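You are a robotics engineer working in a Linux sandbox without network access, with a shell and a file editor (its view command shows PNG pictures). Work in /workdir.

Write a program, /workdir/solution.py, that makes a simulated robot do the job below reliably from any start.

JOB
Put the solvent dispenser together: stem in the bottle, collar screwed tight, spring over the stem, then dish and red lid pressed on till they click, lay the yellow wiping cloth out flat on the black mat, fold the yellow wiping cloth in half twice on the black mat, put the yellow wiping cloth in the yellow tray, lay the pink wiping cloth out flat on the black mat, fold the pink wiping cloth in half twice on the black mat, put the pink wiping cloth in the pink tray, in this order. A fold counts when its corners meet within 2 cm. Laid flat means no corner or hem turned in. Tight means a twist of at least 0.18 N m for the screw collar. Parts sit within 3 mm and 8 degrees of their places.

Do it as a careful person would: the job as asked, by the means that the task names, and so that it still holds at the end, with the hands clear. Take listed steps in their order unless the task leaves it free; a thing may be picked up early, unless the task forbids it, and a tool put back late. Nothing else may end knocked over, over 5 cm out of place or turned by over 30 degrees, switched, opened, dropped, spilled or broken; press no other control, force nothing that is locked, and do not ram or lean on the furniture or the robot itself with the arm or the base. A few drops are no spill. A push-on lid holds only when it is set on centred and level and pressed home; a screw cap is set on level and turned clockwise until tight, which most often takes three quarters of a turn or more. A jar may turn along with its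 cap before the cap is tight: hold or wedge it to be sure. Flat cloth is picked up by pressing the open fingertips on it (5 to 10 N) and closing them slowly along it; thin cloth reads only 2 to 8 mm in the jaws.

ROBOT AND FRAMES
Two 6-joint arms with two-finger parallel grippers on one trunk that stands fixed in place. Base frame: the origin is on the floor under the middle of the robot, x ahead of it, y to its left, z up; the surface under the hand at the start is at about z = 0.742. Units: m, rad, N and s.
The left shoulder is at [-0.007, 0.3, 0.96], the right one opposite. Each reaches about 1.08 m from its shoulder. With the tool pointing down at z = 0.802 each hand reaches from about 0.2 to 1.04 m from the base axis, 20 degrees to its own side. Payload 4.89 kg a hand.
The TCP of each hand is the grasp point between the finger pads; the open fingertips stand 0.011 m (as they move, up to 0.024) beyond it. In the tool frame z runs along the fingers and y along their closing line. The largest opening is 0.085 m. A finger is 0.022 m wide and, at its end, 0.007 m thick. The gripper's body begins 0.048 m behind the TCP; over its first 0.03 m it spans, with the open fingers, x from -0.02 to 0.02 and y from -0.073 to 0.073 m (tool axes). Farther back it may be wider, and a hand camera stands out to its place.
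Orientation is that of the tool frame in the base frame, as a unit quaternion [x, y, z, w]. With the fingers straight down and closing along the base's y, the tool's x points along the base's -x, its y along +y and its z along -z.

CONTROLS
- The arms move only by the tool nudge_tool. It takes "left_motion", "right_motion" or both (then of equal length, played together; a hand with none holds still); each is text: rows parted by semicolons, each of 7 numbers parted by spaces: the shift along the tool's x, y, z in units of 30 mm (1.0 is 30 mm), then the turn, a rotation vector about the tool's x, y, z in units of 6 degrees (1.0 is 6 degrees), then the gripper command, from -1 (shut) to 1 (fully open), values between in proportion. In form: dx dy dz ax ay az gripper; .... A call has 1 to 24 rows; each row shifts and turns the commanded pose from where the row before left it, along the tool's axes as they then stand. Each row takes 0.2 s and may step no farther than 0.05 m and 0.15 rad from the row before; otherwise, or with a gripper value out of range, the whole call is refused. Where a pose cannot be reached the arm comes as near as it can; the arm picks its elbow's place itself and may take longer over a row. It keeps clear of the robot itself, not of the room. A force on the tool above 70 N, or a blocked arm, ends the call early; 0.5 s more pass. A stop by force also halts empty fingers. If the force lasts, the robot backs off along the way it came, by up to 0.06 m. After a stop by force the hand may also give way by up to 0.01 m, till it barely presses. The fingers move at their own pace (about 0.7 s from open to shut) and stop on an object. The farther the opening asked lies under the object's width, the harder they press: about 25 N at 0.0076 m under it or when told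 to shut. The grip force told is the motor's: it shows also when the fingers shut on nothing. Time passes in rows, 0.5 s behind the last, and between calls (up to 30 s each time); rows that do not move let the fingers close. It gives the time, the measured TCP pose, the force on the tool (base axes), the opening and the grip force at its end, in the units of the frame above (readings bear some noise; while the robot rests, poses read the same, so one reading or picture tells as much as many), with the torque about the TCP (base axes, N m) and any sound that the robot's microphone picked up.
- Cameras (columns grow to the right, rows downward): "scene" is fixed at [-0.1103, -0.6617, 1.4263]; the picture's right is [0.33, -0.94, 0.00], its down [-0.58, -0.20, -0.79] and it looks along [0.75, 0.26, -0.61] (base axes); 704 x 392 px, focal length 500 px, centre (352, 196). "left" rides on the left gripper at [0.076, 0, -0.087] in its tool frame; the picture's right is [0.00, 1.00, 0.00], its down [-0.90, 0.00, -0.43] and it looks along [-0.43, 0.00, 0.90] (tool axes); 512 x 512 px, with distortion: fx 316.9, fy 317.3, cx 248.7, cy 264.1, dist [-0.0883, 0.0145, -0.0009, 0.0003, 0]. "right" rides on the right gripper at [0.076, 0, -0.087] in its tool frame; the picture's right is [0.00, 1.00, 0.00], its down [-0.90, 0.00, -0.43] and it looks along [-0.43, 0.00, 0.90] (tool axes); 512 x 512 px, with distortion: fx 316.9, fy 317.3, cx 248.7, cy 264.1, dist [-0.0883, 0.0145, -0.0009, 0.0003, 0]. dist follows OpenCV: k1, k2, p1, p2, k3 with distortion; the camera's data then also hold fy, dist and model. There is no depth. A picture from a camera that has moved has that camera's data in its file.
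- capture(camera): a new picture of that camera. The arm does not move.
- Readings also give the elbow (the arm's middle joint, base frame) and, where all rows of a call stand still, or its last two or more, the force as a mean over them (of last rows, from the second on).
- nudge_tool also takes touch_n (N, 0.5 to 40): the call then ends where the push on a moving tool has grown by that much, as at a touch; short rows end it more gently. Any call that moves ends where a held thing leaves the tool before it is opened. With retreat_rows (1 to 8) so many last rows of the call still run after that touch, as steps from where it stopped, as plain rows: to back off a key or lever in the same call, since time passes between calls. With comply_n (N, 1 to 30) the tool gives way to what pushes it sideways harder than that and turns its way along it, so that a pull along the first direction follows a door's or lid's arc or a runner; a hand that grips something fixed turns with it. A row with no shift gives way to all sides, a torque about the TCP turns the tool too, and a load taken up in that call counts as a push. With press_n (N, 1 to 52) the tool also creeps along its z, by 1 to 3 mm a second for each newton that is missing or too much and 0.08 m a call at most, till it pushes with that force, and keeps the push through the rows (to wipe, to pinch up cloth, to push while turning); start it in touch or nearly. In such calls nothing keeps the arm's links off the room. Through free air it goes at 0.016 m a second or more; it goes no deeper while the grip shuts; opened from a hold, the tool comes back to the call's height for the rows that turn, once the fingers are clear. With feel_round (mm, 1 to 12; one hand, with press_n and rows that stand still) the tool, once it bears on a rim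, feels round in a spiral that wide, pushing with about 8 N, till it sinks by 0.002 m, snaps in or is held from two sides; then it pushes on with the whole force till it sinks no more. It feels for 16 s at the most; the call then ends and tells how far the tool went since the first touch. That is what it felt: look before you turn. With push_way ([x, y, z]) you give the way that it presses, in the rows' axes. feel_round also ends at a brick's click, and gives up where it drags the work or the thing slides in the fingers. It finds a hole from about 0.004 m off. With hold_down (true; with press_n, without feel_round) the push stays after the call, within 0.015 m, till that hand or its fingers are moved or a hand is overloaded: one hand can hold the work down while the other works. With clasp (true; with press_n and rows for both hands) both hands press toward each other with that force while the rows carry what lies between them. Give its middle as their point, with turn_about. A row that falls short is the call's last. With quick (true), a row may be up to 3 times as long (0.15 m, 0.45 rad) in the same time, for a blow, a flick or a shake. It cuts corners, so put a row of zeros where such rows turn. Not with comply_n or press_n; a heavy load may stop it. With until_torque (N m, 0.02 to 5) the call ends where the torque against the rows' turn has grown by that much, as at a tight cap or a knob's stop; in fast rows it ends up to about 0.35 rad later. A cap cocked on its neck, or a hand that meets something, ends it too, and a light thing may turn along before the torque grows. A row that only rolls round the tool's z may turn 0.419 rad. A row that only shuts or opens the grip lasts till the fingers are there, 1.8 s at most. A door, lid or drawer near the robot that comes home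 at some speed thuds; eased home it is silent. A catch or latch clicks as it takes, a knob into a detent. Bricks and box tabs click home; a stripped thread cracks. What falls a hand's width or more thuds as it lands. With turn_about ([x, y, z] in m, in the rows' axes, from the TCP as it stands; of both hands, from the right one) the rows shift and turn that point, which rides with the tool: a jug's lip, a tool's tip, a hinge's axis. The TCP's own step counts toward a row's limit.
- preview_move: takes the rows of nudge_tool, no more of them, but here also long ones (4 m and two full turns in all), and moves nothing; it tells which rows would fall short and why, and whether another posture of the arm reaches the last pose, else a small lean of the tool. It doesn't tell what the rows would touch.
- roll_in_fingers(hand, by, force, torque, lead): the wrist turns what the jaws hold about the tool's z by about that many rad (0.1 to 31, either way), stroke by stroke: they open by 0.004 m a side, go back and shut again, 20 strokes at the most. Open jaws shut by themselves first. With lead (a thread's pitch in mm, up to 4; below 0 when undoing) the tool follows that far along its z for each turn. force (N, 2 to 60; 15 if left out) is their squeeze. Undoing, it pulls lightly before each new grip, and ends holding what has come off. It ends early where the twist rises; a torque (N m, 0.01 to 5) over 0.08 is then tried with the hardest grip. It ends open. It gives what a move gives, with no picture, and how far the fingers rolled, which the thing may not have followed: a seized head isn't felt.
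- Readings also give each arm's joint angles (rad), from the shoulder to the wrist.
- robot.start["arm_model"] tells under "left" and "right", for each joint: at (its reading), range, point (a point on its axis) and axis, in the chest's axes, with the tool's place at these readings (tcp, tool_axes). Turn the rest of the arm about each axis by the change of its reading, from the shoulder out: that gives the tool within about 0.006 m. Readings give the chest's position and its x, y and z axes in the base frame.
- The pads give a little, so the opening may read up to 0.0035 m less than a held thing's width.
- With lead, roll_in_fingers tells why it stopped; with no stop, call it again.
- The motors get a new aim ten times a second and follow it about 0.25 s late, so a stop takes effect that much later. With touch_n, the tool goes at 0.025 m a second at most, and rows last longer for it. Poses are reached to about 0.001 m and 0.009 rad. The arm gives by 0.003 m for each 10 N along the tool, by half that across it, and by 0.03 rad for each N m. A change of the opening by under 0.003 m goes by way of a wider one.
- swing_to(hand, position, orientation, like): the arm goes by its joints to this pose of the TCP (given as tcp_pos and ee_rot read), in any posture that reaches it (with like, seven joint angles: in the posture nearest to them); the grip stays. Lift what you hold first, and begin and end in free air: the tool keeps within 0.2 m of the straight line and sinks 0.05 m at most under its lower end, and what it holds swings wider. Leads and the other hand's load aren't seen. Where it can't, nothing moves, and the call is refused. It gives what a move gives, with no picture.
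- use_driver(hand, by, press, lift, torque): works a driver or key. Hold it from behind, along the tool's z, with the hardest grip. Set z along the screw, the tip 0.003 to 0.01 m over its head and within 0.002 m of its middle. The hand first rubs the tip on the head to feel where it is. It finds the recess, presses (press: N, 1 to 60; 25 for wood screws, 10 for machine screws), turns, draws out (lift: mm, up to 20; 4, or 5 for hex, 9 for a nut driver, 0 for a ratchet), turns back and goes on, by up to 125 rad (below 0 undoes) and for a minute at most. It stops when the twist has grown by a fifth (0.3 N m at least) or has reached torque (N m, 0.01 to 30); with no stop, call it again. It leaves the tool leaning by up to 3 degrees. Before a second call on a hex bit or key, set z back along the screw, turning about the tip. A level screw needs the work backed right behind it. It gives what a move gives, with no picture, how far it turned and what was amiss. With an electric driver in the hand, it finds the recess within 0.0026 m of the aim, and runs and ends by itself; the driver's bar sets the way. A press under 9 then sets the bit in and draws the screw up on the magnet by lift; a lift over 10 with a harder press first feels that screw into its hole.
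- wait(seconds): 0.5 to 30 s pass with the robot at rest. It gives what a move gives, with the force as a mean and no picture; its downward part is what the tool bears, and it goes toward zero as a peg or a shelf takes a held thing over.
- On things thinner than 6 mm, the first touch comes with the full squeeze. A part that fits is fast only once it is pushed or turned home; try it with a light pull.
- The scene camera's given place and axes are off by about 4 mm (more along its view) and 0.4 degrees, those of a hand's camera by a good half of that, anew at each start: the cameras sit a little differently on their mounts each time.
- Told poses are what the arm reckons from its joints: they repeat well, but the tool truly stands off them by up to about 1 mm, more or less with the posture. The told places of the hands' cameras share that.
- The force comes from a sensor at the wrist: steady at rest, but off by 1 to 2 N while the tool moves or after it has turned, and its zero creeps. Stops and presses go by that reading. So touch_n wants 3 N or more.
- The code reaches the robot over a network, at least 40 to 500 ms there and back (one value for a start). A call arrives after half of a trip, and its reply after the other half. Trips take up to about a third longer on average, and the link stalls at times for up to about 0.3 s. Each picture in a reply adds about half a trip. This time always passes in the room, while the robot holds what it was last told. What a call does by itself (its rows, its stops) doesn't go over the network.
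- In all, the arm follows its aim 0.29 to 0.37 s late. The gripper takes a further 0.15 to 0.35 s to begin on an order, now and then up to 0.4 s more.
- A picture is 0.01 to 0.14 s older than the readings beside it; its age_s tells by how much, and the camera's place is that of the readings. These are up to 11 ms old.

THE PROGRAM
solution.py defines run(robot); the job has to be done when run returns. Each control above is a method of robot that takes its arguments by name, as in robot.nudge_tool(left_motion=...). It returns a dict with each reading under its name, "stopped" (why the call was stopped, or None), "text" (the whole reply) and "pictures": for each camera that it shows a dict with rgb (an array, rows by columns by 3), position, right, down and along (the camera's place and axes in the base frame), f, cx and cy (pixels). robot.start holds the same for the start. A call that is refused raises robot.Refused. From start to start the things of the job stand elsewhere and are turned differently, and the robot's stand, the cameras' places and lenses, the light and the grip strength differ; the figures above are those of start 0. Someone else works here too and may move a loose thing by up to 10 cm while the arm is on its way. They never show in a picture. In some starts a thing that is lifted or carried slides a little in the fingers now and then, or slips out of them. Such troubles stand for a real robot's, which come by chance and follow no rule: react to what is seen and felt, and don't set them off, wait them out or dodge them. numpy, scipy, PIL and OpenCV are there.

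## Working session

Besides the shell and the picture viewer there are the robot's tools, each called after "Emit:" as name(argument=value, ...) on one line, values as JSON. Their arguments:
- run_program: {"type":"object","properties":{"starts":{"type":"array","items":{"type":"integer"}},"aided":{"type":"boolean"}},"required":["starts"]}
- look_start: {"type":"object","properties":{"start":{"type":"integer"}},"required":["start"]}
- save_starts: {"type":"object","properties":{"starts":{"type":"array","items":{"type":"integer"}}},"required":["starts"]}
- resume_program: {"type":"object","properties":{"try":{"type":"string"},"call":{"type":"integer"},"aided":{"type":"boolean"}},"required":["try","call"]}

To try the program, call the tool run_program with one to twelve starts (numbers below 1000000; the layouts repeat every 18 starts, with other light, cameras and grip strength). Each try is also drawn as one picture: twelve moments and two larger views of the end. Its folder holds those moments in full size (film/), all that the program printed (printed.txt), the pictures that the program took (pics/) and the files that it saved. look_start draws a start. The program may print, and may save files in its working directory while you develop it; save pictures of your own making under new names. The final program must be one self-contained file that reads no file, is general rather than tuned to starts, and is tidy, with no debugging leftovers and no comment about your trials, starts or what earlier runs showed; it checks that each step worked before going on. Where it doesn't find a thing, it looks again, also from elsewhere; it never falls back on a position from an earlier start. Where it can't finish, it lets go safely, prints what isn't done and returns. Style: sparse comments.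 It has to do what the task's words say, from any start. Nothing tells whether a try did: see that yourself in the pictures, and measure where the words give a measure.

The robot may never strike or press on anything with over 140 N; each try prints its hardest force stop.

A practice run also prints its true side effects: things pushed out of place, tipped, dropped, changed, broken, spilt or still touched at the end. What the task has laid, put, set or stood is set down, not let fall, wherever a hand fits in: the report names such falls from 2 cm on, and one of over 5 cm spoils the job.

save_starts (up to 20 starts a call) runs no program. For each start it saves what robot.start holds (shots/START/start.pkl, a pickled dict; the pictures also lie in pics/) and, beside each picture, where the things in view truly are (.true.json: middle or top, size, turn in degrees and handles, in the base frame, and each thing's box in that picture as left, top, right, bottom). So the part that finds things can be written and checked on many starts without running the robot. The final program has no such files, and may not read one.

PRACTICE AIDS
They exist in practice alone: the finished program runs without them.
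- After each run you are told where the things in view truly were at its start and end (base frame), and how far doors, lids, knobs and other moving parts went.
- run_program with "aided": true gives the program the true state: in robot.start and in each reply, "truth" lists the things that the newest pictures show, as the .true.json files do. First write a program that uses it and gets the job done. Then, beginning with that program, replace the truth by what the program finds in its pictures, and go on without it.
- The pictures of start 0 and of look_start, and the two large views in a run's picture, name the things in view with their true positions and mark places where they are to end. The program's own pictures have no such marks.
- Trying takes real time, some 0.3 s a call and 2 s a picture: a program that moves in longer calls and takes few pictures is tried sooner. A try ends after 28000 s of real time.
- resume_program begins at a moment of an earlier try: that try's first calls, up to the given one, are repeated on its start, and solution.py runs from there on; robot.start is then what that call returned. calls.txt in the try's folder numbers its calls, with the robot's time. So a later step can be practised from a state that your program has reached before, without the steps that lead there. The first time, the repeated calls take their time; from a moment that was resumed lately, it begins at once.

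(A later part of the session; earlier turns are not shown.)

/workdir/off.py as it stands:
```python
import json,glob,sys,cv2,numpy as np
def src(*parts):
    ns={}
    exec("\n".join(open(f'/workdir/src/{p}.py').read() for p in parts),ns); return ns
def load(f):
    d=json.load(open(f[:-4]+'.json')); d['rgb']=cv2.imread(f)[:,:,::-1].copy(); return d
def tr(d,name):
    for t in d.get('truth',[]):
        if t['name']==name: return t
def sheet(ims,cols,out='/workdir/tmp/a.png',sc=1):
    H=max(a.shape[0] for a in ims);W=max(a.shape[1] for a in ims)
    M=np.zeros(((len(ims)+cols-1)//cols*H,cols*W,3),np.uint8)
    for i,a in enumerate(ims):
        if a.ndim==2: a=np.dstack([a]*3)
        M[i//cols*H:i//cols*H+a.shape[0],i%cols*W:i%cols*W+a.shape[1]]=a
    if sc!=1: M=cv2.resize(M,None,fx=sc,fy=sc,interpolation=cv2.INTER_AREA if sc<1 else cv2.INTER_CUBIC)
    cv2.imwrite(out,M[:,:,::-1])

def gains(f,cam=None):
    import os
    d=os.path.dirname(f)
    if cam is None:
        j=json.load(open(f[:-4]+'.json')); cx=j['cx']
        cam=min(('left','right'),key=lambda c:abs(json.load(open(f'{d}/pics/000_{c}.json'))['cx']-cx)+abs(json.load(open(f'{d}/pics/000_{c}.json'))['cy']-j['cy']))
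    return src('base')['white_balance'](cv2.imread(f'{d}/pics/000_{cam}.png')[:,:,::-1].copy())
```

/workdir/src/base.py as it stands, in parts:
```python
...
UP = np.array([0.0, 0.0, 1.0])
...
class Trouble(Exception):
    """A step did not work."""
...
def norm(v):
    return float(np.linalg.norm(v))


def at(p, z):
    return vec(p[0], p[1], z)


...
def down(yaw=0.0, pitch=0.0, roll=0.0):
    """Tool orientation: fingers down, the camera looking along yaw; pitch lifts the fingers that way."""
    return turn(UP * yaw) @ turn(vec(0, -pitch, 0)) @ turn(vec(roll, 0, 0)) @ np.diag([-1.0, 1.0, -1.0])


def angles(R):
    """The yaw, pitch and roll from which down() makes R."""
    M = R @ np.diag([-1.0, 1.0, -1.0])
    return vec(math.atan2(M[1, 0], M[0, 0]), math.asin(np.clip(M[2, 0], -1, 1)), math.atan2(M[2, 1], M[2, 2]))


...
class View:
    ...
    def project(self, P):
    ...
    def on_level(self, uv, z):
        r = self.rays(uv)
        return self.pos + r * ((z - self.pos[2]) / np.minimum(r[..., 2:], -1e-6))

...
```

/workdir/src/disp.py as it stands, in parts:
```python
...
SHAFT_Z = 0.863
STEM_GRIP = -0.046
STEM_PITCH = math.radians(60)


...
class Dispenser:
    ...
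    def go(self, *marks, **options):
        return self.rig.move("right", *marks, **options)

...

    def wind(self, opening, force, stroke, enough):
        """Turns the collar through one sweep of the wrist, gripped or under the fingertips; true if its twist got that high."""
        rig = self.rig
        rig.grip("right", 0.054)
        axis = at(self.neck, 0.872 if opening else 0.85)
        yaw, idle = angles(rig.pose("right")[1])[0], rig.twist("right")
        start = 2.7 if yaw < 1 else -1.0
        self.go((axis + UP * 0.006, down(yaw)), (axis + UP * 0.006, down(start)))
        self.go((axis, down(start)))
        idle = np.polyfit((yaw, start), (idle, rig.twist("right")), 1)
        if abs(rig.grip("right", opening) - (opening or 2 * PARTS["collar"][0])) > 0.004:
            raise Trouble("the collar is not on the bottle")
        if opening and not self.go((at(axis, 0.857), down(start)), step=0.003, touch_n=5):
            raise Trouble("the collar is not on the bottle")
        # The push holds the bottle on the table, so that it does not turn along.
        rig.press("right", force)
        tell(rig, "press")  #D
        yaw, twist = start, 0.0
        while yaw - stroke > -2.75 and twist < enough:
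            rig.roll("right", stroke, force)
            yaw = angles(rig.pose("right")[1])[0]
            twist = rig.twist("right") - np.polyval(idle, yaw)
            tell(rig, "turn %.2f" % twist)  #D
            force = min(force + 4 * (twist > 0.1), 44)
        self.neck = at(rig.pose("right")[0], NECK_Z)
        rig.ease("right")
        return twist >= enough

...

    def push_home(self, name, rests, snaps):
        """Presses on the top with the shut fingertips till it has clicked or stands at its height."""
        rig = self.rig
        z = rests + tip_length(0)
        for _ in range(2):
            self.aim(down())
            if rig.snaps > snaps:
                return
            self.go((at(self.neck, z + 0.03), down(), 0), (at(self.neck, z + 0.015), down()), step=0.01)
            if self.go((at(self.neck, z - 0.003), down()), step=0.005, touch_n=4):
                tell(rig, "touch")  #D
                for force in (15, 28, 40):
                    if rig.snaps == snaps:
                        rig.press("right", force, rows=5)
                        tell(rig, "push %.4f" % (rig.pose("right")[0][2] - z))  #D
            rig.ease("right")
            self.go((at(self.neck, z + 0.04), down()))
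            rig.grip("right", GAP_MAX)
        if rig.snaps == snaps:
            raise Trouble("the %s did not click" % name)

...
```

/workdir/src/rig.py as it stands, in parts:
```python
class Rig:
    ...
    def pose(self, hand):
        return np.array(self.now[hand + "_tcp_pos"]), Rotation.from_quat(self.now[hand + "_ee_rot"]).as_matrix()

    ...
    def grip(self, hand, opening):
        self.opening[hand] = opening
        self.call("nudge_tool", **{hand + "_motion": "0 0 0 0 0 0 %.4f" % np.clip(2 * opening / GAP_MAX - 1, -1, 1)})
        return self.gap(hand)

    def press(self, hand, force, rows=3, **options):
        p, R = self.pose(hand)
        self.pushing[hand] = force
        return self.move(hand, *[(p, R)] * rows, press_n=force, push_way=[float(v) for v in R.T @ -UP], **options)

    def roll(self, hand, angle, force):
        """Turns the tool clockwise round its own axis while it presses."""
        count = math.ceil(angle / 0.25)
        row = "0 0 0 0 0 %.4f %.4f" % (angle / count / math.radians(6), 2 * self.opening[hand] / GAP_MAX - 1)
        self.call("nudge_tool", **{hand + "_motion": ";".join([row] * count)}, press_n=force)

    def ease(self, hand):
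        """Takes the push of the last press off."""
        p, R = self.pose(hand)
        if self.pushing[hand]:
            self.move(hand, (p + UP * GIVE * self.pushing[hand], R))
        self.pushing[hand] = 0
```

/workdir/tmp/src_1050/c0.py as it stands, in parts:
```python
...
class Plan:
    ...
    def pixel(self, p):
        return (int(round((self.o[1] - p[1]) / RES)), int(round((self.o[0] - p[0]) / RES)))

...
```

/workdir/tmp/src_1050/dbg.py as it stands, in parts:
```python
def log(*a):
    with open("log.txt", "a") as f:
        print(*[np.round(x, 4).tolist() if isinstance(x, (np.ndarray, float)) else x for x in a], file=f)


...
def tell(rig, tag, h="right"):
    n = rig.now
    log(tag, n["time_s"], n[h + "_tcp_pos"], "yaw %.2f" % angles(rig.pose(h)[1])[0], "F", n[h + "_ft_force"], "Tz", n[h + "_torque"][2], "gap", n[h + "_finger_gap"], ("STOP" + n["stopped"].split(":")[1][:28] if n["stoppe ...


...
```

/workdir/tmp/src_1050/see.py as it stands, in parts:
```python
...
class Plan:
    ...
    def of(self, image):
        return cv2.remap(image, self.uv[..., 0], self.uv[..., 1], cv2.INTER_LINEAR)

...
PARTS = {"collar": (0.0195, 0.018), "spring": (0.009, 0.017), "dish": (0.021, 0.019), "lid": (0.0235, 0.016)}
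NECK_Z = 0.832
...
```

```bash
cd /workdir && python3 - <<'EOF'
s=open('src/disp.py').read()
a=s.index("    def wind(self"); b=s.index("    def push_home(")
s=s[:a]+'''    def wind(self, opening, force):
        """Turns the collar through one sweep of the wrist, gripped or under the fingertips; returns its twist, or None if the grip slid."""
        rig = self.rig
        rig.grip("right", 0.054)
        axis = at(self.neck, 0.872 if opening else 0.85)
        yaw, idle = angles(rig.pose("right")[1])[0], rig.twist("right")
        start = 2.7 if yaw < 1 else -1.0
        self.go((axis + UP * 0.006, down(yaw)), (axis + UP * 0.006, down(start)))
        self.go((axis, down(start)))
        drag = (rig.twist("right") - idle) / (start - yaw)
        if abs(rig.grip("right", opening) - (opening or 2 * PARTS["collar"][0])) > 0.004:
            raise Trouble("the collar is not on the bottle")
        if opening and not self.go((at(axis, 0.857), down(start)), step=0.003, touch_n=5):
            raise Trouble("the collar is not on the bottle")
        idle = rig.twist("right")
        # The push holds the bottle on the table, so that it does not turn along.
        rig.press("right", force)
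        tell(rig, "press")  #D
        yaw, twist, stroke = start, 0.0, 1.35 if force < 16 else 0.5
        while twist is not None and twist < TIGHT and yaw - stroke > -2.75:
            rig.roll("right", stroke, force)
            p, R = rig.pose("right")
            yaw = angles(R)[0]
            twist = rig.twist("right") - idle - drag * (yaw - start)
            tell(rig, "turn %.2f" % twist)  #D
            if p[2] < 0.841:
                twist = None
            elif twist > 0.1:
                force, stroke = min(max(force + 4, 16), 40), 0.5
        self.neck = at(rig.pose("right")[0], NECK_Z)
        rig.ease("right")
        return twist

    def tighten(self):
        opening, force = 0, 8
        for _ in range(8):
            twist = self.wind(opening, force)
            if twist is None:
                opening, force = 0.024, 22
            elif twist >= TIGHT:
                return
            elif twist > 0.13:
                force = max(force, 16)
        raise Trouble("the collar could not be screwed tight")

'''+s[b:]
s=s.replace("STEM_GRIP = -0.046\n","STEM_GRIP = -0.046\nTIGHT = 0.24\n")
open('src/disp.py','w').write(s)
EOF
cat story.py; python3 story.py 032
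```

```text
import sys,glob,re
# one line per run: the sequence of steps
for r in sorted(glob.glob('runs/%s*'%sys.argv[1])):
    out=[]; op=None
    for l in open(r+'/log.txt'):
        w=l.split() or ['']
        if l.startswith('  T'):
            m=re.search(r'\]\] ([\d.]+)',l); 
            out.append({'lay':'','heap':'PICK','fold1':'F1','fold2':'F2'}.get(w[1],w[1])+('(%s)'%m.group(1).lstrip('0') if w[1]=='lay' else ''))
        elif w[0]=='took': out.append(w[1][0]+('A' if w[2]=='0.014' else 'Q')+('' if float(w[3])>=.0008 else '-'))
        elif w[0]=='closed' and w[1]=='0.032': out.append('RELAY')
        elif w[0]=='pinched' and min(eval(l[8:]))<=.0012: out.append('miss')
        elif w[0]=='unroll': out.append('unroll')
        elif w[0]=='scooped': out.append('sc%.1f'%(1000*float(w[2])))
        elif w[0] in('TROUBLE','FAILED'): out.append('!!'+' '.join(w[1:])[-42:]+'!!')
        elif w[0]=='end': out.append('END '+re.search(r'spread (\S+)',l).group(1))
        elif w[0]=='PACKET': out.append(w[1]+' '+re.search(r'spread (\S+)',l).group(1))
        elif w[0]=='rub': out.append('RUB')
        elif w[0]=='behind' and w[1]=='True': out.append('BEHIND')
        elif w[0]=='LOST': out.append(l.strip())
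        elif w[0] in('DISPENSER','CLOTH'): out.append('['+l.strip()+']\n   ')
        elif w[0]=='DONE': out.append(l.strip())
    print(r[9:],' '.join(out))
start1009 [DISPENSER DONE 215.8]
    (.33) PICK lA rQ (.5) RELAY miss (.51) RELAY miss (.51) PICK lA rQ (.75) RELAY (.9) unroll (1.0) F1 sc3.7 F2 mat 22/23 sc8.7 tray 15/19 [CLOTH DONE yellow 567.3]
    (.28) PICK lA rQ (.54) RELAY (.95) unroll (.98) RELAY (.91) unroll (.99) RELAY (.93) unroll (.99) RELAY (.95) unroll (.99) PICK lA rQ (.62) RELAY (.87) unroll (.99) !!there were too many attempts 952.5!! !!there were too many attempts 962.5!!
start1010 [DISPENSER DONE 232.2]
    (.34) PICK lA rQ (.56) RELAY (.91) unroll (.98) RELAY (.96) F1 sc4.0 F2 mat 42/54 sc8.6 tray 16/18 [CLOTH DONE yellow 459.6]
    (.27) PICK lA rQ (.54) RELAY (.94) unroll (.99) F1 sc4.0 F2 !!orners of the pink cloth do not meet 629.5!! (.27) PICK lA rA lA rQ (.38) PICK lA rA lA rQ (.67) RELAY (.92) unroll (.96) RUB (.93) RELAY (.91) !!there were too many attempts 970.8!! !!there were too many attempts 978.3!!
start1011 LOST stem [DISPENSER DONE 260.8]
    (.34) PICK lA rQ (.44) PICK lA rA lA rQ (.58) RELAY (.95) unroll (1.0) RELAY (.92) unroll (1.0) F1 sc13.5 F2 mat 17/24 sc4.3 tray 10/20 [CLOTH DONE yellow 692.6]
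    (.29) PICK lA rQ (.64) RELAY (.9) unroll (.92) RELAY (.91) unroll (.96) RELAY (.91) unroll (.99) RELAY (.91) unroll (.98) !!there were too many attempts 955.6!! !!there were too many attempts 964.6!!
start1012 !!the stem does not go into the bottle 51.5!!
start1013 [DISPENSER DONE 207.9]
    (.34) PICK lA rQ (.48) RELAY (.49) PICK lA rQ (.51) PICK lA rQ (.37) PICK lA rQ (.25) PICK lA rQ- rQ (.31) PICK lA rQ (.59) PICK lA rQ (.36) PICK lA rQ (.39) PICK lA rQ (.35) PICK lA rQ- rQ (.46) !!there were too many attempts 1035.0!! !!there were too many attempts 1042.6!!
start1014 [DISPENSER DONE 207.6]
    (.32) PICK lA rQ- rQ (.41) PICK lA- lA rQ (.58) RELAY (.95) unroll (.98) RUB (.94) RELAY (.89) unroll (.99) RUB (.96) RELAY (.9) unroll (.98) RUB (.95) RELAY (.93) unroll (.99) PICK lA rQ (.58) RELAY (.93) unroll (.97) RUB (.92) RELAY (.88) unroll (.99) F1 sc2.4 BEHIND F1 !!ners of the yellow cloth do not meet 818.7!! (.49) PICK lA rA lA rQ- rQ (.59) !!there were too many attempts 993.7!! !!there were too many attempts 1001.7!!
start1015 !!he collar could not be screwed tight 214.7!!
start1016 [DISPENSER DONE 179.0]
    (.34) PICK lA rQ (.62) RELAY (.87) unroll (.98) F1 sc4.9 F2 mat 22/23 sc4.9 tray 7/10 [CLOTH DONE yellow 376.7]
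    (.24) PICK lA- lA rA lA rQ (.58) RELAY (.91) unroll (.97) RELAY (.94) unroll (.98) RELAY (.9) unroll (.99) RELAY (.91) unroll (.99) PICK lA rQ- rQ (.54) RELAY (.49) RELAY (.49) PICK lA rQ (.61) RELAY (.84) unroll (.96) RUB (.92) !!there were too many attempts 954.4!! !!there were too many attempts 961.5!!
start1017 [DISPENSER DONE 232.0]
    (.33) PICK lA rQ (.38) PICK lA rQ (.53) RELAY !!w cloth was not carried to its place 457.5!! (.25) PICK lA rQ (.62) PICK lA rQ (.52) RELAY miss (.52) RELAY (.88) unroll (.98) RELAY (.91) unroll (.98) RELAY (.93) unroll (.98) F1 sc2.9 BEHIND F1 !!ners of the yellow cloth do not meet 884.9!! (.48) PICK lA rA lA rQ (.33) !!there were too many attempts 1068.7!! !!there were too many attempts 1078.6!!
start1018 [DISPENSER DONE 199.1]
    (.32) PICK lA rQ (.33) PICK lA rQ (.63) PICK lA rQ (.61) RELAY (.96) unroll (.98) F1 sc5.1 F2 mat 7/8 sc9.4 tray 16/16 [CLOTH DONE yellow 576.9]
    (.3) PICK lA rQ (.54) RELAY (.66) RELAY (.63) PICK lA rQ (.66) RELAY (.94) unroll (.97) RELAY (.94) unroll (.99) F1 sc5.1 F2 mat 15/19 sc9.0 tray 11/15 [CLOTH DONE pink 953.6]
   
start1019 [DISPENSER DONE 183.9]
    (.34) PICK lA rQ (.4) PICK lA rQ (.56) RELAY (.97) unroll (.98) F1 sc6.0 F2 mat 9/11 sc4.4 tray 7/7 [CLOTH DONE yellow 480.9]
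    (.27) PICK lA rQ (.38) PICK lA rQ (.67) RELAY (.97) F1 !!orners of the pink cloth do not meet 693.8!! (.52) PICK lA rQ (.53) RELAY miss (.52) RELAY (.99) unroll (1.0) F1 sc6.4 F2 mat 28/28 sc9.9 tray 25/26 [CLOTH DONE pink 950.7]
   
start1020 [DISPENSER DONE 198.1]
    (.37) PICK lA rQ (.38) PICK lA rQ (.56) RELAY (.8) unroll (.91) RELAY (.92) unroll (1.0) F1 sc2.7 F2 mat 42/47 sc2.7 tray 28/34 [CLOTH DONE yellow 519.8]
    (.29) PICK lA rQ (.59) RELAY (.93) unroll (.98) RELAY (.95) unroll (1.0) RELAY (.89) unroll (1.0) F1 sc3.4 F2 mat 16/16 sc7.6 tray 17/17 [CLOTH DONE pink 815.5]
   
```

```bash
cd /workdir && cat z21.py; python3 z21.py 032
```

```text
from off import *
import re,os
ns=src('base','see','csee','rig','dbg')
ims=[]
for r in sorted(sum((glob.glob('runs/%s*'%b) for b in sys.argv[1:]),[])):
    fs=sorted(glob.glob(r+'/s*_*.png'),key=lambda f:int(re.search(r'/s(\d+)_',f).group(1)))
    flat=None; g=gains(fs[0],'right') if fs else 1
    for f in fs:
        tag=f.split('_')[-1][:-4]
        if tag not in('lay','fold1','mid','fold2','mattop','end','traytop'): continue
        d=json.load(open(f[:-4]+'.json')); ts=[t for t in d['truth'] if 'wiping' in t['name']]
        if tag=='lay':
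            ts=[t for t in ts if t['lies_open']>.9]
            if ts:
                name=ts[0]['name']; C=np.array(ts[0]['own_corners'])
                order=[int(np.argmax(C@np.array(k))) for k in ((-1,1,0),(1,1,0),(1,-1,0),(-1,-1,0))]
            continue
        t=[t for t in ts if t['name']==name]
        if not t: continue
        C=np.array(t[0]['own_corners'])[order]*1000
        if tag=='fold1': print(r[-4:],name[:4],'blue:',['L1','L2','L3','L4'][order.index(1)],['L1','L2','L3','L4'][order.index(3)]); print('   fold1 L2-L1',np.round(C[1]-C[0]),'L4-L3',np.round(C[3]-C[2]))
        elif tag=='mid': print('   mid   L4-L3',np.round(C[3]-C[2]))
        else:
            D=C[:,None]-C
            if tag!='traytop': print('  ',tag.ljust(6),np.round(C[1:]-C[0]).astype(int).tolist(),'spread %.0f'%np.linalg.norm(D[...,:2],axis=-1).max())
            if tag in('fold2','end'):
                v=ns['View'](load(f),g); pl=ns['Plan'](v,C[0]/1000+np.array([-.06,-.06,0]),0.095,0.75,0.0007); im=pl.of(v.rgb).astype(float); im=np.clip((im-30)*1.4,0,255).astype(np.uint8)
                for c,col in zip(C/1000,((255,255,255),(0,255,0),(0,0,255),(255,0,0))): cv2.circle(im,tuple(int(x) for x in pl.pixel(v.on_level(v.project(c),.75))),2,col,-1)
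                cv2.putText(im,'%s %s %.0f'%(r[-4:],tag,np.linalg.norm(D[...,:2],axis=-1).max()),(2,265),0,.5,(0,255,255),1); ims.append(im)
sheet(ims,6)
1009 yell blue: L1 L3
   fold1 L2-L1 [3. 4. 1.] L4-L3 [-4. -5.  0.]
   mid   L4-L3 [2. 5. 0.]
   fold2  [[6, -4, 2], [-2, 16, 11], [-3, 3, 15]] spread 22
   mattop [[6, -4, 2], [-2, 16, 11], [-3, 3, 15]] spread 22
   end    [[3, -1, 1], [-5, 12, 12], [-5, -2, 11]] spread 15
1010 yell blue: L1 L3
   fold1 L2-L1 [3. 6. 3.] L4-L3 [ -7. -10.  -1.]
   mid   L4-L3 [-6. 12.  5.]
   fold2  [[3, 4, 2], [-5, 10, 4], [-35, -13, 36]] spread 42
   mattop [[3, 4, 2], [-5, 10, 4], [-35, -13, 36]] spread 42
   end    [[2, 2, 2], [-5, 8, 3], [-6, -8, 12]] spread 16
1010 pink blue: L2 L4
   fold1 L2-L1 [ 5. -4.  2.] L4-L3 [-6.  5. -7.]
   mid   L4-L3 [-47. -24. -24.]
   fold2  [[6, -7, 2], [-3, 16, 4], [-84, -105, 24]] spread 146
1011 yell blue: L3 L1
   fold1 L2-L1 [1. 4. 1.] L4-L3 [-5. -9. -1.]
   mid   L4-L3 [-5.  0.  0.]
   fold2  [[8, -7, 0], [-1, 8, 17], [-2, 4, 14]] spread 17
   mattop [[8, -7, 0], [-1, 8, 17], [-2, 4, 14]] spread 17
   end    [[4, 2, 1], [-6, 4, 18], [-3, 1, 10]] spread 10
1014 yell blue: L4 L2
   fold1 L2-L1 [ 1. -8. -3.] L4-L3 [ 5.  9. -9.]
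   mid   L4-L3 [  0. -88. -91.]
1014 yell blue: L4 L2
   fold1 L2-L1 [  6. -18.  -4.] L4-L3 [ 8. 47.  0.]
1016 yell blue: L1 L3
   fold1 L2-L1 [1. 6. 7.] L4-L3 [ -7. -10.  -6.]
   mid   L4-L3 [-11.  -2. -10.]
   fold2  [[1, 2, 2], [0, 22, 0], [-8, 20, 7]] spread 22
   mattop [[1, 2, 2], [0, 22, 0], [-8, 20, 7]] spread 22
   end    [[1, 3, 2], [6, 3, 2], [3, 2, 9]] spread 7
1017 yell blue: L4 L2
   fold1 L2-L1 [ 5. -4. -2.] L4-L3 [-17.   8.   5.]
   mid   L4-L3 [ 12. -65. -79.]
1017 yell blue: L4 L2
   fold1 L2-L1 [  9. -18.  -4.] L4-L3 [-16.  27.   0.]
1018 yell blue: L2 L4
   fold1 L2-L1 [ 3. -3. 14.] L4-L3 [ 0.  2. -2.]
   mid   L4-L3 [-6. -1. -2.]
   fold2  [[5, -1, 3], [3, 4, 4], [1, -3, 6]] spread 7
   mattop [[5, -1, 3], [3, 4, 4], [1, -3, 6]] spread 7
   end    [[2, 2, 6], [0, 1, 7], [3, -14, 5]] spread 16
1018 pink blue: L1 L3
   fold1 L2-L1 [0. 9. 1.] L4-L3 [-8. -9. -5.]
   mid   L4-L3 [-12.   1. -13.]
   fold2  [[1, 6, 3], [2, 15, 2], [-4, 11, 15]] spread 15
   mattop [[1, 6, 3], [2, 15, 2], [-4, 11, 15]] spread 15
   end    [[0, 3, 2], [-1, 10, 2], [1, -1, 12]] spread 11
1019 yell blue: L1 L3
   fold1 L2-L1 [0. 5. 4.] L4-L3 [-8. -8.  0.]
   mid   L4-L3 [-11.  -1.   3.]
   fold2  [[1, 4, 3], [0, 6, 5], [-8, 2, 7]] spread 9
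   mattop [[1, 4, 3], [0, 6, 5], [-8, 2, 7]] spread 9
   end    [[-1, 4, 2], [-1, 5, 4], [-3, -2, 5]] spread 7
1019 pink blue: L4 L2
   fold1 L2-L1 [  2. -12.   2.] L4-L3 [19. 13.  3.]
1019 pink blue: L2 L4
   fold1 L2-L1 [ 1. -1.  2.] L4-L3 [-24.   2.  11.]
   mid   L4-L3 [-24.  23.   0.]
   fold2  [[2, -4, 2], [-4, 17, 5], [-23, -3, 6]] spread 28
   mattop [[2, -4, 2], [-4, 17, 5], [-23, -3, 6]] spread 28
   end    [[1, -2, 3], [-6, 8, 12], [-22, -11, 6]] spread 25
1020 yell blue: L3 L1
   fold1 L2-L1 [3. 6. 2.] L4-L3 [-5. -5. -7.]
   mid   L4-L3 [ -6. -23.  -4.]
   fold2  [[4, 3, 2], [-33, -17, 1], [-29, -15, 30]] spread 42
   mattop [[4, 3, 2], [-33, -17, 1], [-29, -15, 30]] spread 42
   end    [[5, -2, 0], [-12, -24, 13], [-15, -18, 22]] spread 28
1020 pink blue: L2 L4
   fold1 L2-L1 [ 3. -2.  1.] L4-L3 [-6.  5. -4.]
   mid   L4-L3 [-9.  2. -5.]
   fold2  [[3, -4, 1], [-3, 11, 2], [-9, 1, 6]] spread 16
   mattop [[3, -4, 1], [-3, 11, 2], [-9, 1, 6]] spread 16
   end    [[2, 0, 2], [-4, 6, 3], [-6, -11, 6]] spread 17
```

```bash
cd /workdir && cat off.py; cat > z22.py <<'EOF'
from off import *
import re,os
ns=src('base','see','csee','rig','dbg')
ims=[]
tags=sys.argv[2].split(',')
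for r in sorted(glob.glob('runs/%s*'%sys.argv[1])):
    fs=sorted(glob.glob(r+'/s*_*.png'),key=lambda f:int(re.search(r'/s(\d+)_',f).group(1)))
    g=gains(fs[0],'right') if fs else 1
    for f in fs:
        tag=f.split('_')[-1][:-4]
        if tag not in tags: continue
        d=json.load(open(f[:-4]+'.json')); 
        ts=[t for t in d['truth'] if 'wiping' in t['name'] and t['lies_open']<.4]
        t=min(ts,key=lambda t:np.linalg.norm(np.array(t['centre'])-d['tcp']))
        C=np.array(t['own_corners']); K=C[np.argmin(C[:,2])]
        v=ns['View'](load(f),g); pl=ns['Plan'](v,K+np.array([-.035,-.035,0]),0.06,0.75,0.0004)
        L=np.log(v.rgb.astype(np.float32).sum(-1)+10)
        L=cv2.GaussianBlur(L,(0,0),1.0)
        im=pl.of(L); m=np.median(im[100:250,100:250]); im=np.clip(128+(im-m)*600,0,255).astype(np.uint8); im=np.dstack([im]*3)
        for c in C: cv2.circle(im,tuple(int(x) for x in pl.pixel(v.on_level(v.project(c),.75))),2,(255,0,0),-1)
        D=C[:,None]-C
        cv2.putText(im,'%s %s %.0f'%(r[-4:],tag,1000*np.linalg.norm(D[...,:2],axis=-1).max()),(2,295),0,.5,(0,255,255),1); ims.append(im)
sheet(ims,5)
EOF
python3 z22.py 032 mattop,traytop
```

```text
import json,glob,sys,cv2,numpy as np
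def src(*parts):
    ns={}
    exec("\n".join(open(f'/workdir/src/{p}.py').read() for p in parts),ns); return ns
def load(f):
    d=json.load(open(f[:-4]+'.json')); d['rgb']=cv2.imread(f)[:,:,::-1].copy(); return d
def tr(d,name):
    for t in d.get('truth',[]):
        if t['name']==name: return t
def sheet(ims,cols,out='/workdir/tmp/a.png',sc=1):
    H=max(a.shape[0] for a in ims);W=max(a.shape[1] for a in ims)
    M=np.zeros(((len(ims)+cols-1)//cols*H,cols*W,3),np.uint8)
    for i,a in enumerate(ims):
        if a.ndim==2: a=np.dstack([a]*3)
        M[i//cols*H:i//cols*H+a.shape[0],i%cols*W:i%cols*W+a.shape[1]]=a
    if sc!=1: M=cv2.resize(M,None,fx=sc,fy=sc,interpolation=cv2.INTER_AREA if sc<1 else cv2.INTER_CUBIC)
    cv2.imwrite(out,M[:,:,::-1])

def gains(f,cam=None):
    import os
    d=os.path.dirname(f)
    if cam is None:
        j=json.load(open(f[:-4]+'.json')); cx=j['cx']
        cam=min(('left','right'),key=lambda c:abs(json.load(open(f'{d}/pics/000_{c}.json'))['cx']-cx)+abs(json.load(open(f'{d}/pics/000_{c}.json'))['cy']-j['cy']))
    return src('base')['white_balance'](cv2.imread(f'{d}/pics/000_{cam}.png')[:,:,::-1].copy())
```

View /workdir/tmp/a.png

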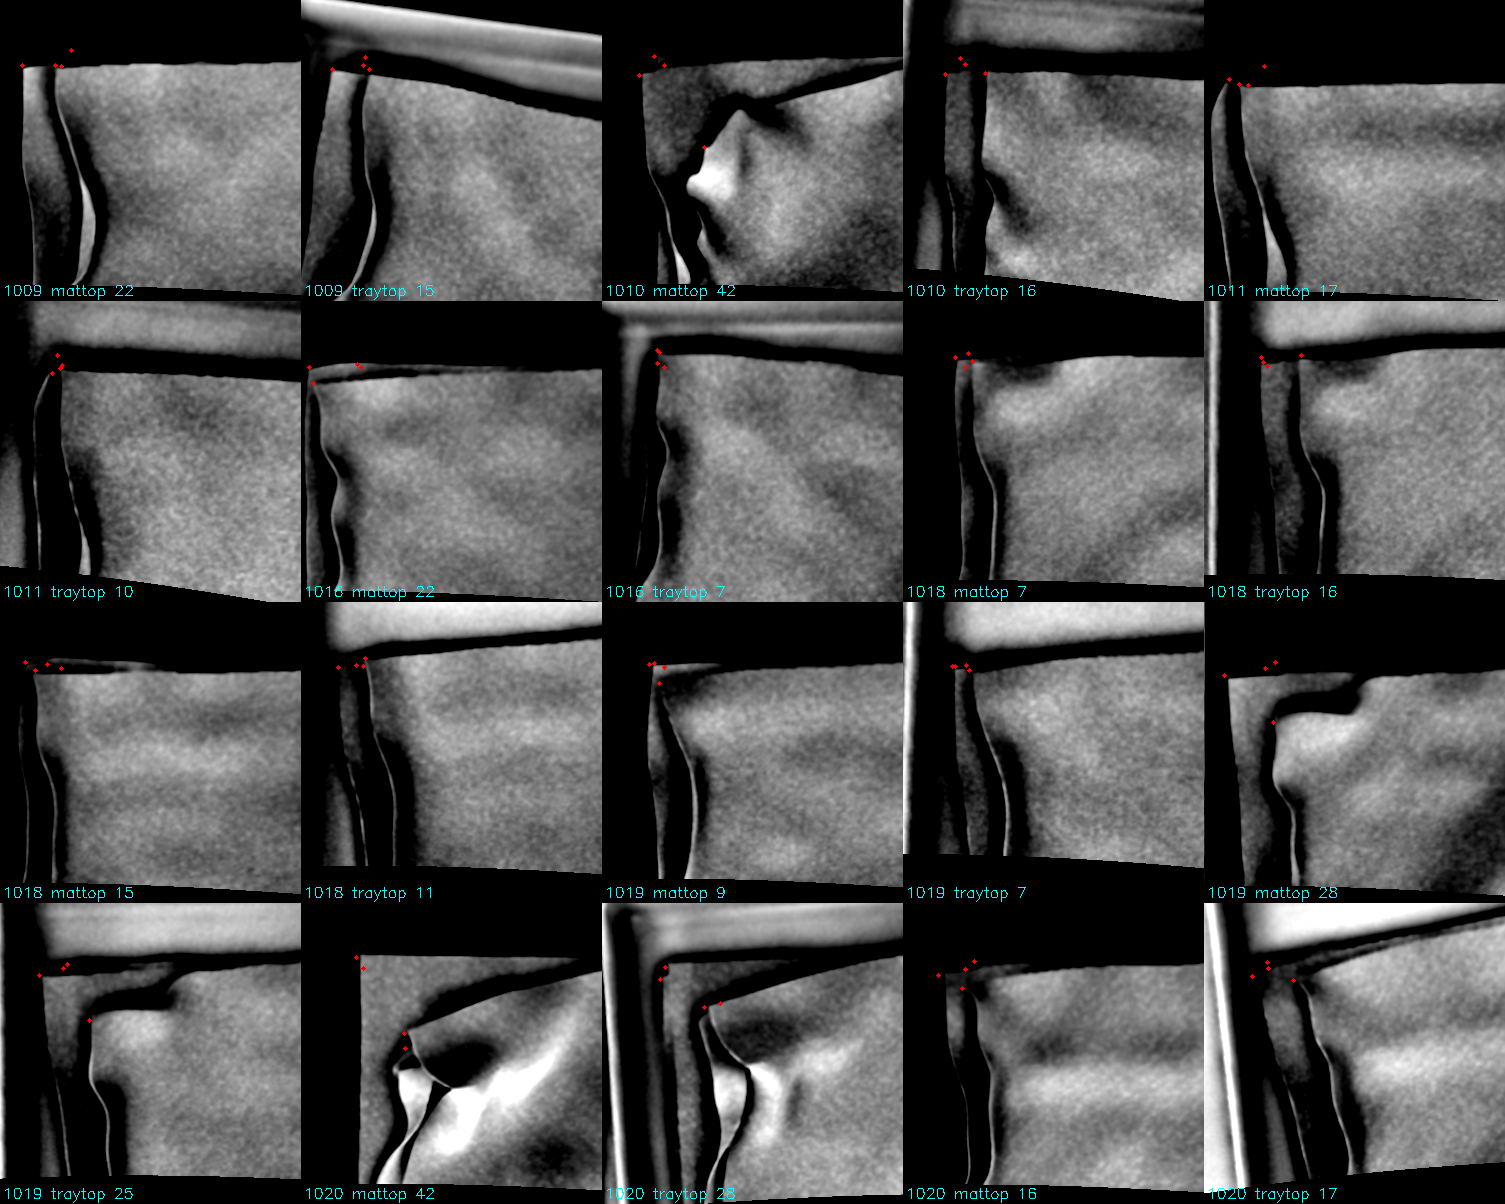

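```bash
cd /workdir && cat > z23.py <<'EOF'
from off import *
import re,os
ns=src('base','see','csee','rig','dbg')
ims=[]
tags=sys.argv[2].split(',')
for r in sorted(glob.glob('runs/%s*'%sys.argv[1])):
    fs=sorted(glob.glob(r+'/s*_*.png'),key=lambda f:int(re.search(r'/s(\d+)_',f).group(1)))
    g=gains(fs[0],'right') if fs else 1
    for f in fs:
        tag=f.split('_')[-1][:-4]
        if tag not in tags: continue
        d=json.load(open(f[:-4]+'.json')); 
        ts=[t for t in d['truth'] if 'wiping' in t['name'] and t['lies_open']<.4]
        t=min(ts,key=lambda t:np.linalg.norm(np.array(t['centre'])-d['tcp']))
        C=np.array(t['own_corners']); K=C[np.argmin(C[:,2])]
        v=ns['View'](load(f),g); pl=ns['Plan'](v,K+np.array([-.015,-.015,0]),0.05,0.75,0.0004)
        rgb=cv2.GaussianBlur(v.rgb.astype(np.float32),(0,0),1.2)+2
        a=pl.of(v.rgb)
        l=np.log(rgb)
        c=np.dstack([l[...,0]-l[...,1],l[...,1]-l[...,2],l[...,0]-l[...,2]]); c=pl.of(c); m=np.median(c[150:230,150:230],(0,1))
        b=np.clip(128+(c-m)*500,0,255).astype(np.uint8)
        for c in C:
            for im in (a,b): cv2.circle(im,tuple(int(x) for x in pl.pixel(v.on_level(v.project(c),.75))),2,(255,0,0),-1)
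        ims+=[a,b]
sheet(ims,6)
EOF
python3 z23.py 032 traytop
```

```text
(no output)
```

View /workdir/tmp/a.png

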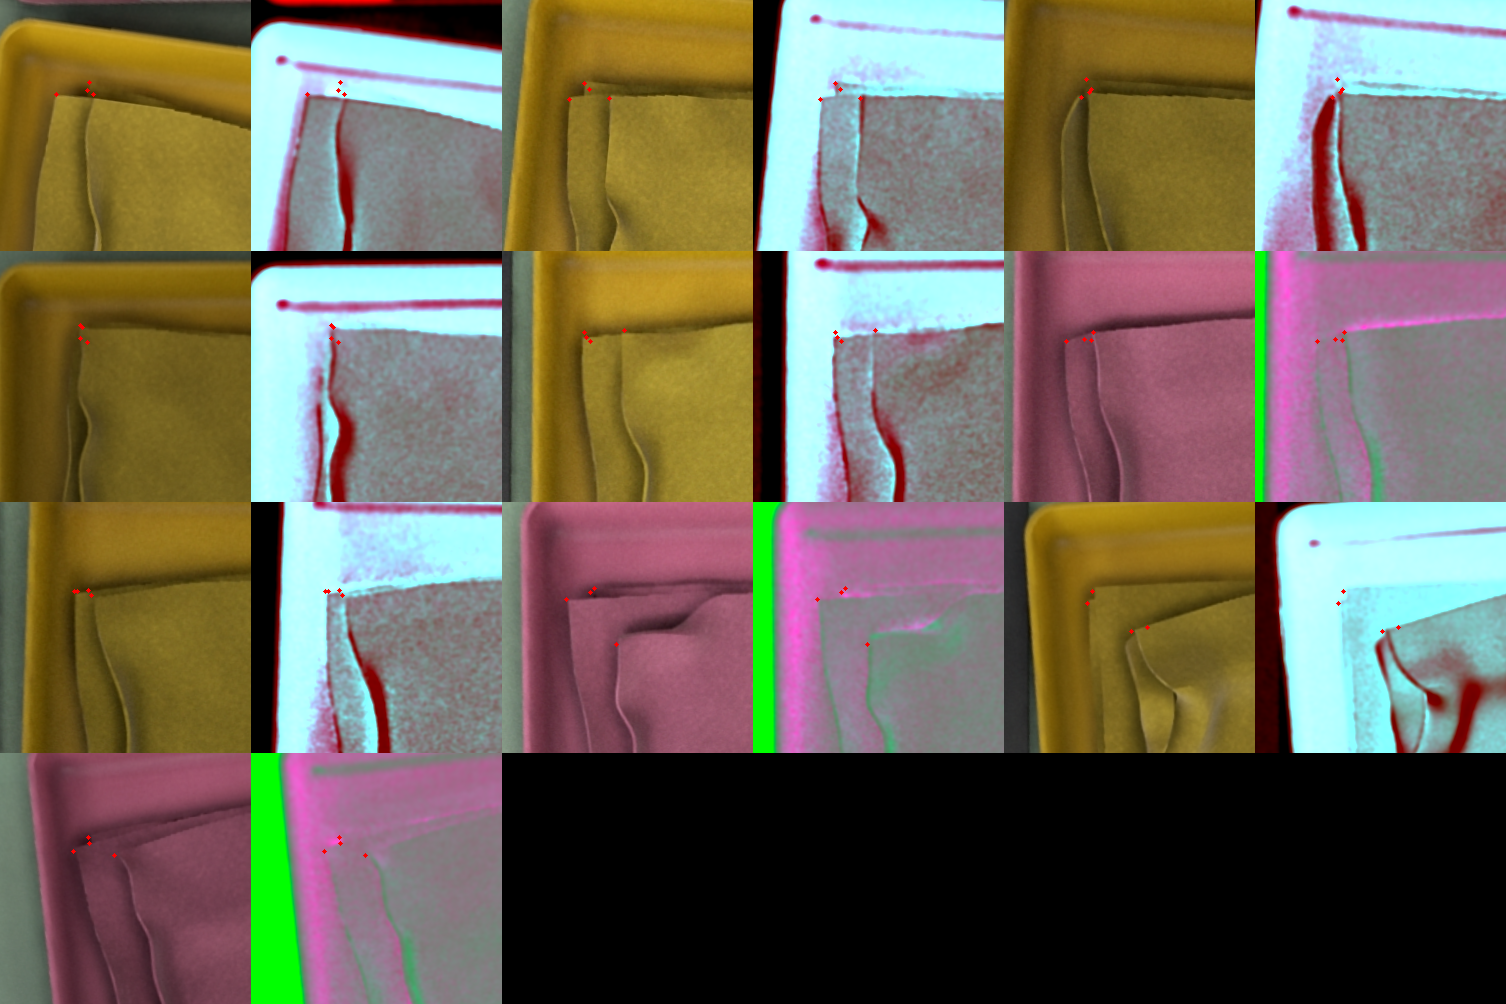

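```bash
cd /workdir
cat z18.py; python3 z18.py 032
```

```text
import glob,re,os,sys
from off import *
ims=[]
for r in sorted(sum((glob.glob('runs/%s*'%b) for b in sys.argv[1:]),[])):
    if '1013' in r: continue
    fs=sorted(glob.glob(r+'/v*_lay.png'),key=lambda f:int(re.search(r'/v(\d+)',f).group(1)))
    L=open(r+'/log.txt').read().split('\n'); idx=[i for i,l in enumerate(L) if l.startswith('  T lay')]
    for f,i in zip(fs,idx):
        op=float(re.search(r'\]\] ([\d.]+)',L[i]).group(1))
        if L[i-1].startswith('stretch') and L[i-2].startswith('took right 0.07'):
            nxt=[k for k in idx if k>i]; o2=re.search(r'\]\] ([\d.]+)',L[nxt[0]]).group(1) if nxt else ''
            rel=nxt and not any(l.startswith('scan') for l in L[i:nxt[0]])
            a=cv2.imread(f)[:,:,::-1][90:-130,40:-120]; a=cv2.resize(a,(220,190),interpolation=cv2.INTER_AREA); cv2.putText(a,'%s %.2f %s'%(r[-2:],op,'->'+o2 if rel else 'X'),(2,185),0,.5,(0,255,255),1); ims.append(a)
sheet(ims,7)
```

View /workdir/tmp/a.png

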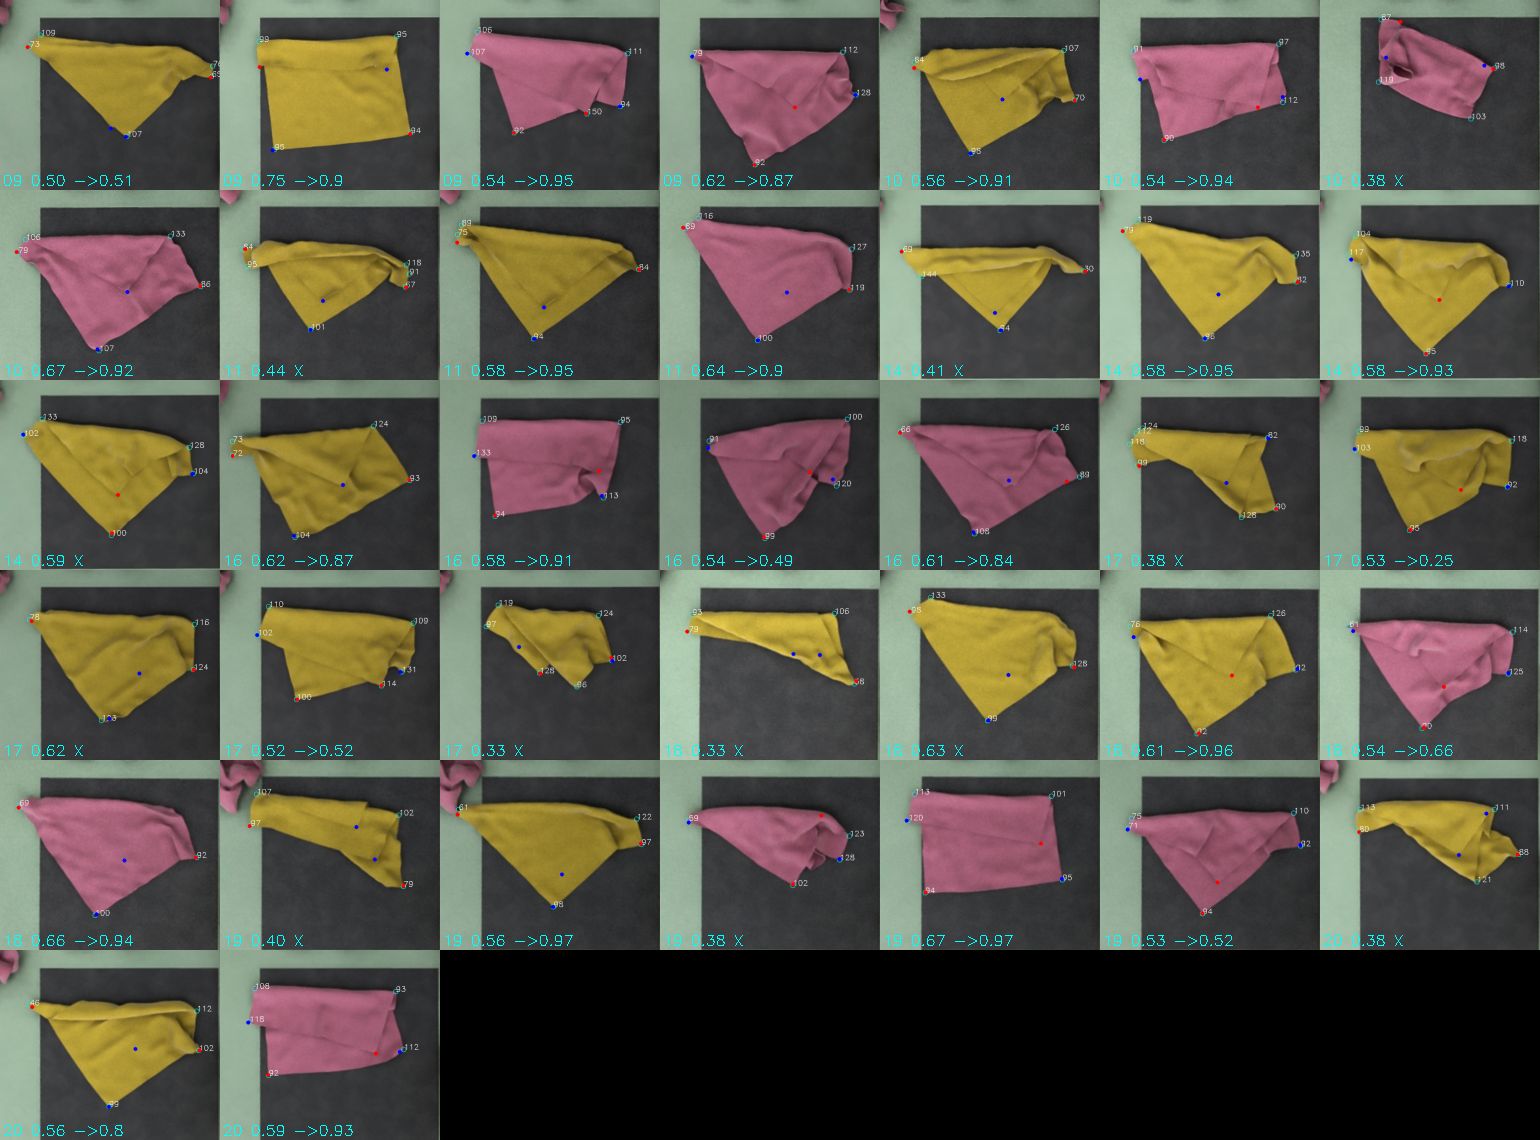

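```bash
cd /workdir && python3 - <<'EOF'
from off import *
import re
r='runs/032_start1013'
fs=sorted(glob.glob(r+'/v*_heap.png'),key=lambda f:int(re.search(r'/v(\d+)',f).group(1)))
ims=[cv2.resize(cv2.imread(f)[:,:,::-1][90:-130,40:-120],(330,285),interpolation=cv2.INTER_AREA) for f in fs]
sheet(ims,4)
EOF
grep "scan\|took\|stretch\|hems" runs/032_start1013/log.txt | cut -c1-90 | head -50
```

```text
hems [] spread 0.3224 218.6
scan left len 0.2459 242.7
took left 0.014 0.002 249.0
scan right len 0.2671 266.2
took right 0.07 0.002 272.9
stretch 0.2221 0.2502 True [0.002, 0.002]
hems [4.1, 10.3, 10.7, 15.0, 15.9] spread 0.4705 288.9
stretch 0.2706 0.3203 False [0.002, 0.0024]
hems [15.1, 16.2] spread 0.4733 314.5
scan left len 0.3139 343.1
took left 0.014 0.002 354.0
scan right len 0.2624 372.1
took right 0.07 0.0024 379.3
stretch 0.2117 0.2491 True [0.002, 0.0024]
hems [7.2, 8.3, 9.4, 9.6, 10.3] spread 0.518 395.2
scan left len 0.3123 424.2
took left 0.014 0.002 433.3
scan right len 0.3007 452.7
took right 0.07 0.0029 458.6
stretch 0.2411 0.264 True [0.002, 0.0029]
hems [] spread 0.3689 475.2
scan left len 0.227 500.9
took left 0.014 0.002 507.0
scan right len 0.2895 524.9
took right 0.07 0.0024 531.6
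stretch 0.2369 0.2508 True [0.002, 0.0024]
hems [] spread 0.2349 545.9
scan left len 0.203 571.6
took left 0.014 0.0015 577.8
scan right len 0.2985 594.9
took right 0.07 0.0 601.3
scan right len 0.3074 612.9
took right 0.07 0.0024 623.7
stretch 0.2452 0.2481 True [0.0015, 0.0024]
hems [] spread 0.3019 638.1
scan left len 0.309 667.0
took left 0.014 0.002 673.5
scan right len 0.319 689.6
took right 0.07 0.0024 697.4
stretch 0.2838 0.3192 True [0.0015, 0.0024]
hems [6.1, 6.8] spread 0.5835 713.2
scan left len 0.3218 737.6
took left 0.014 0.0015 743.4
scan right len 0.2917 762.7
took right 0.07 0.0035 770.5
stretch 0.2384 0.2654 True [0.0015, 0.0035]
hems [] spread 0.3506 786.2
scan left len 0.2966 818.5
took left 0.014 0.002 826.8
scan right len 0.279 845.9
```

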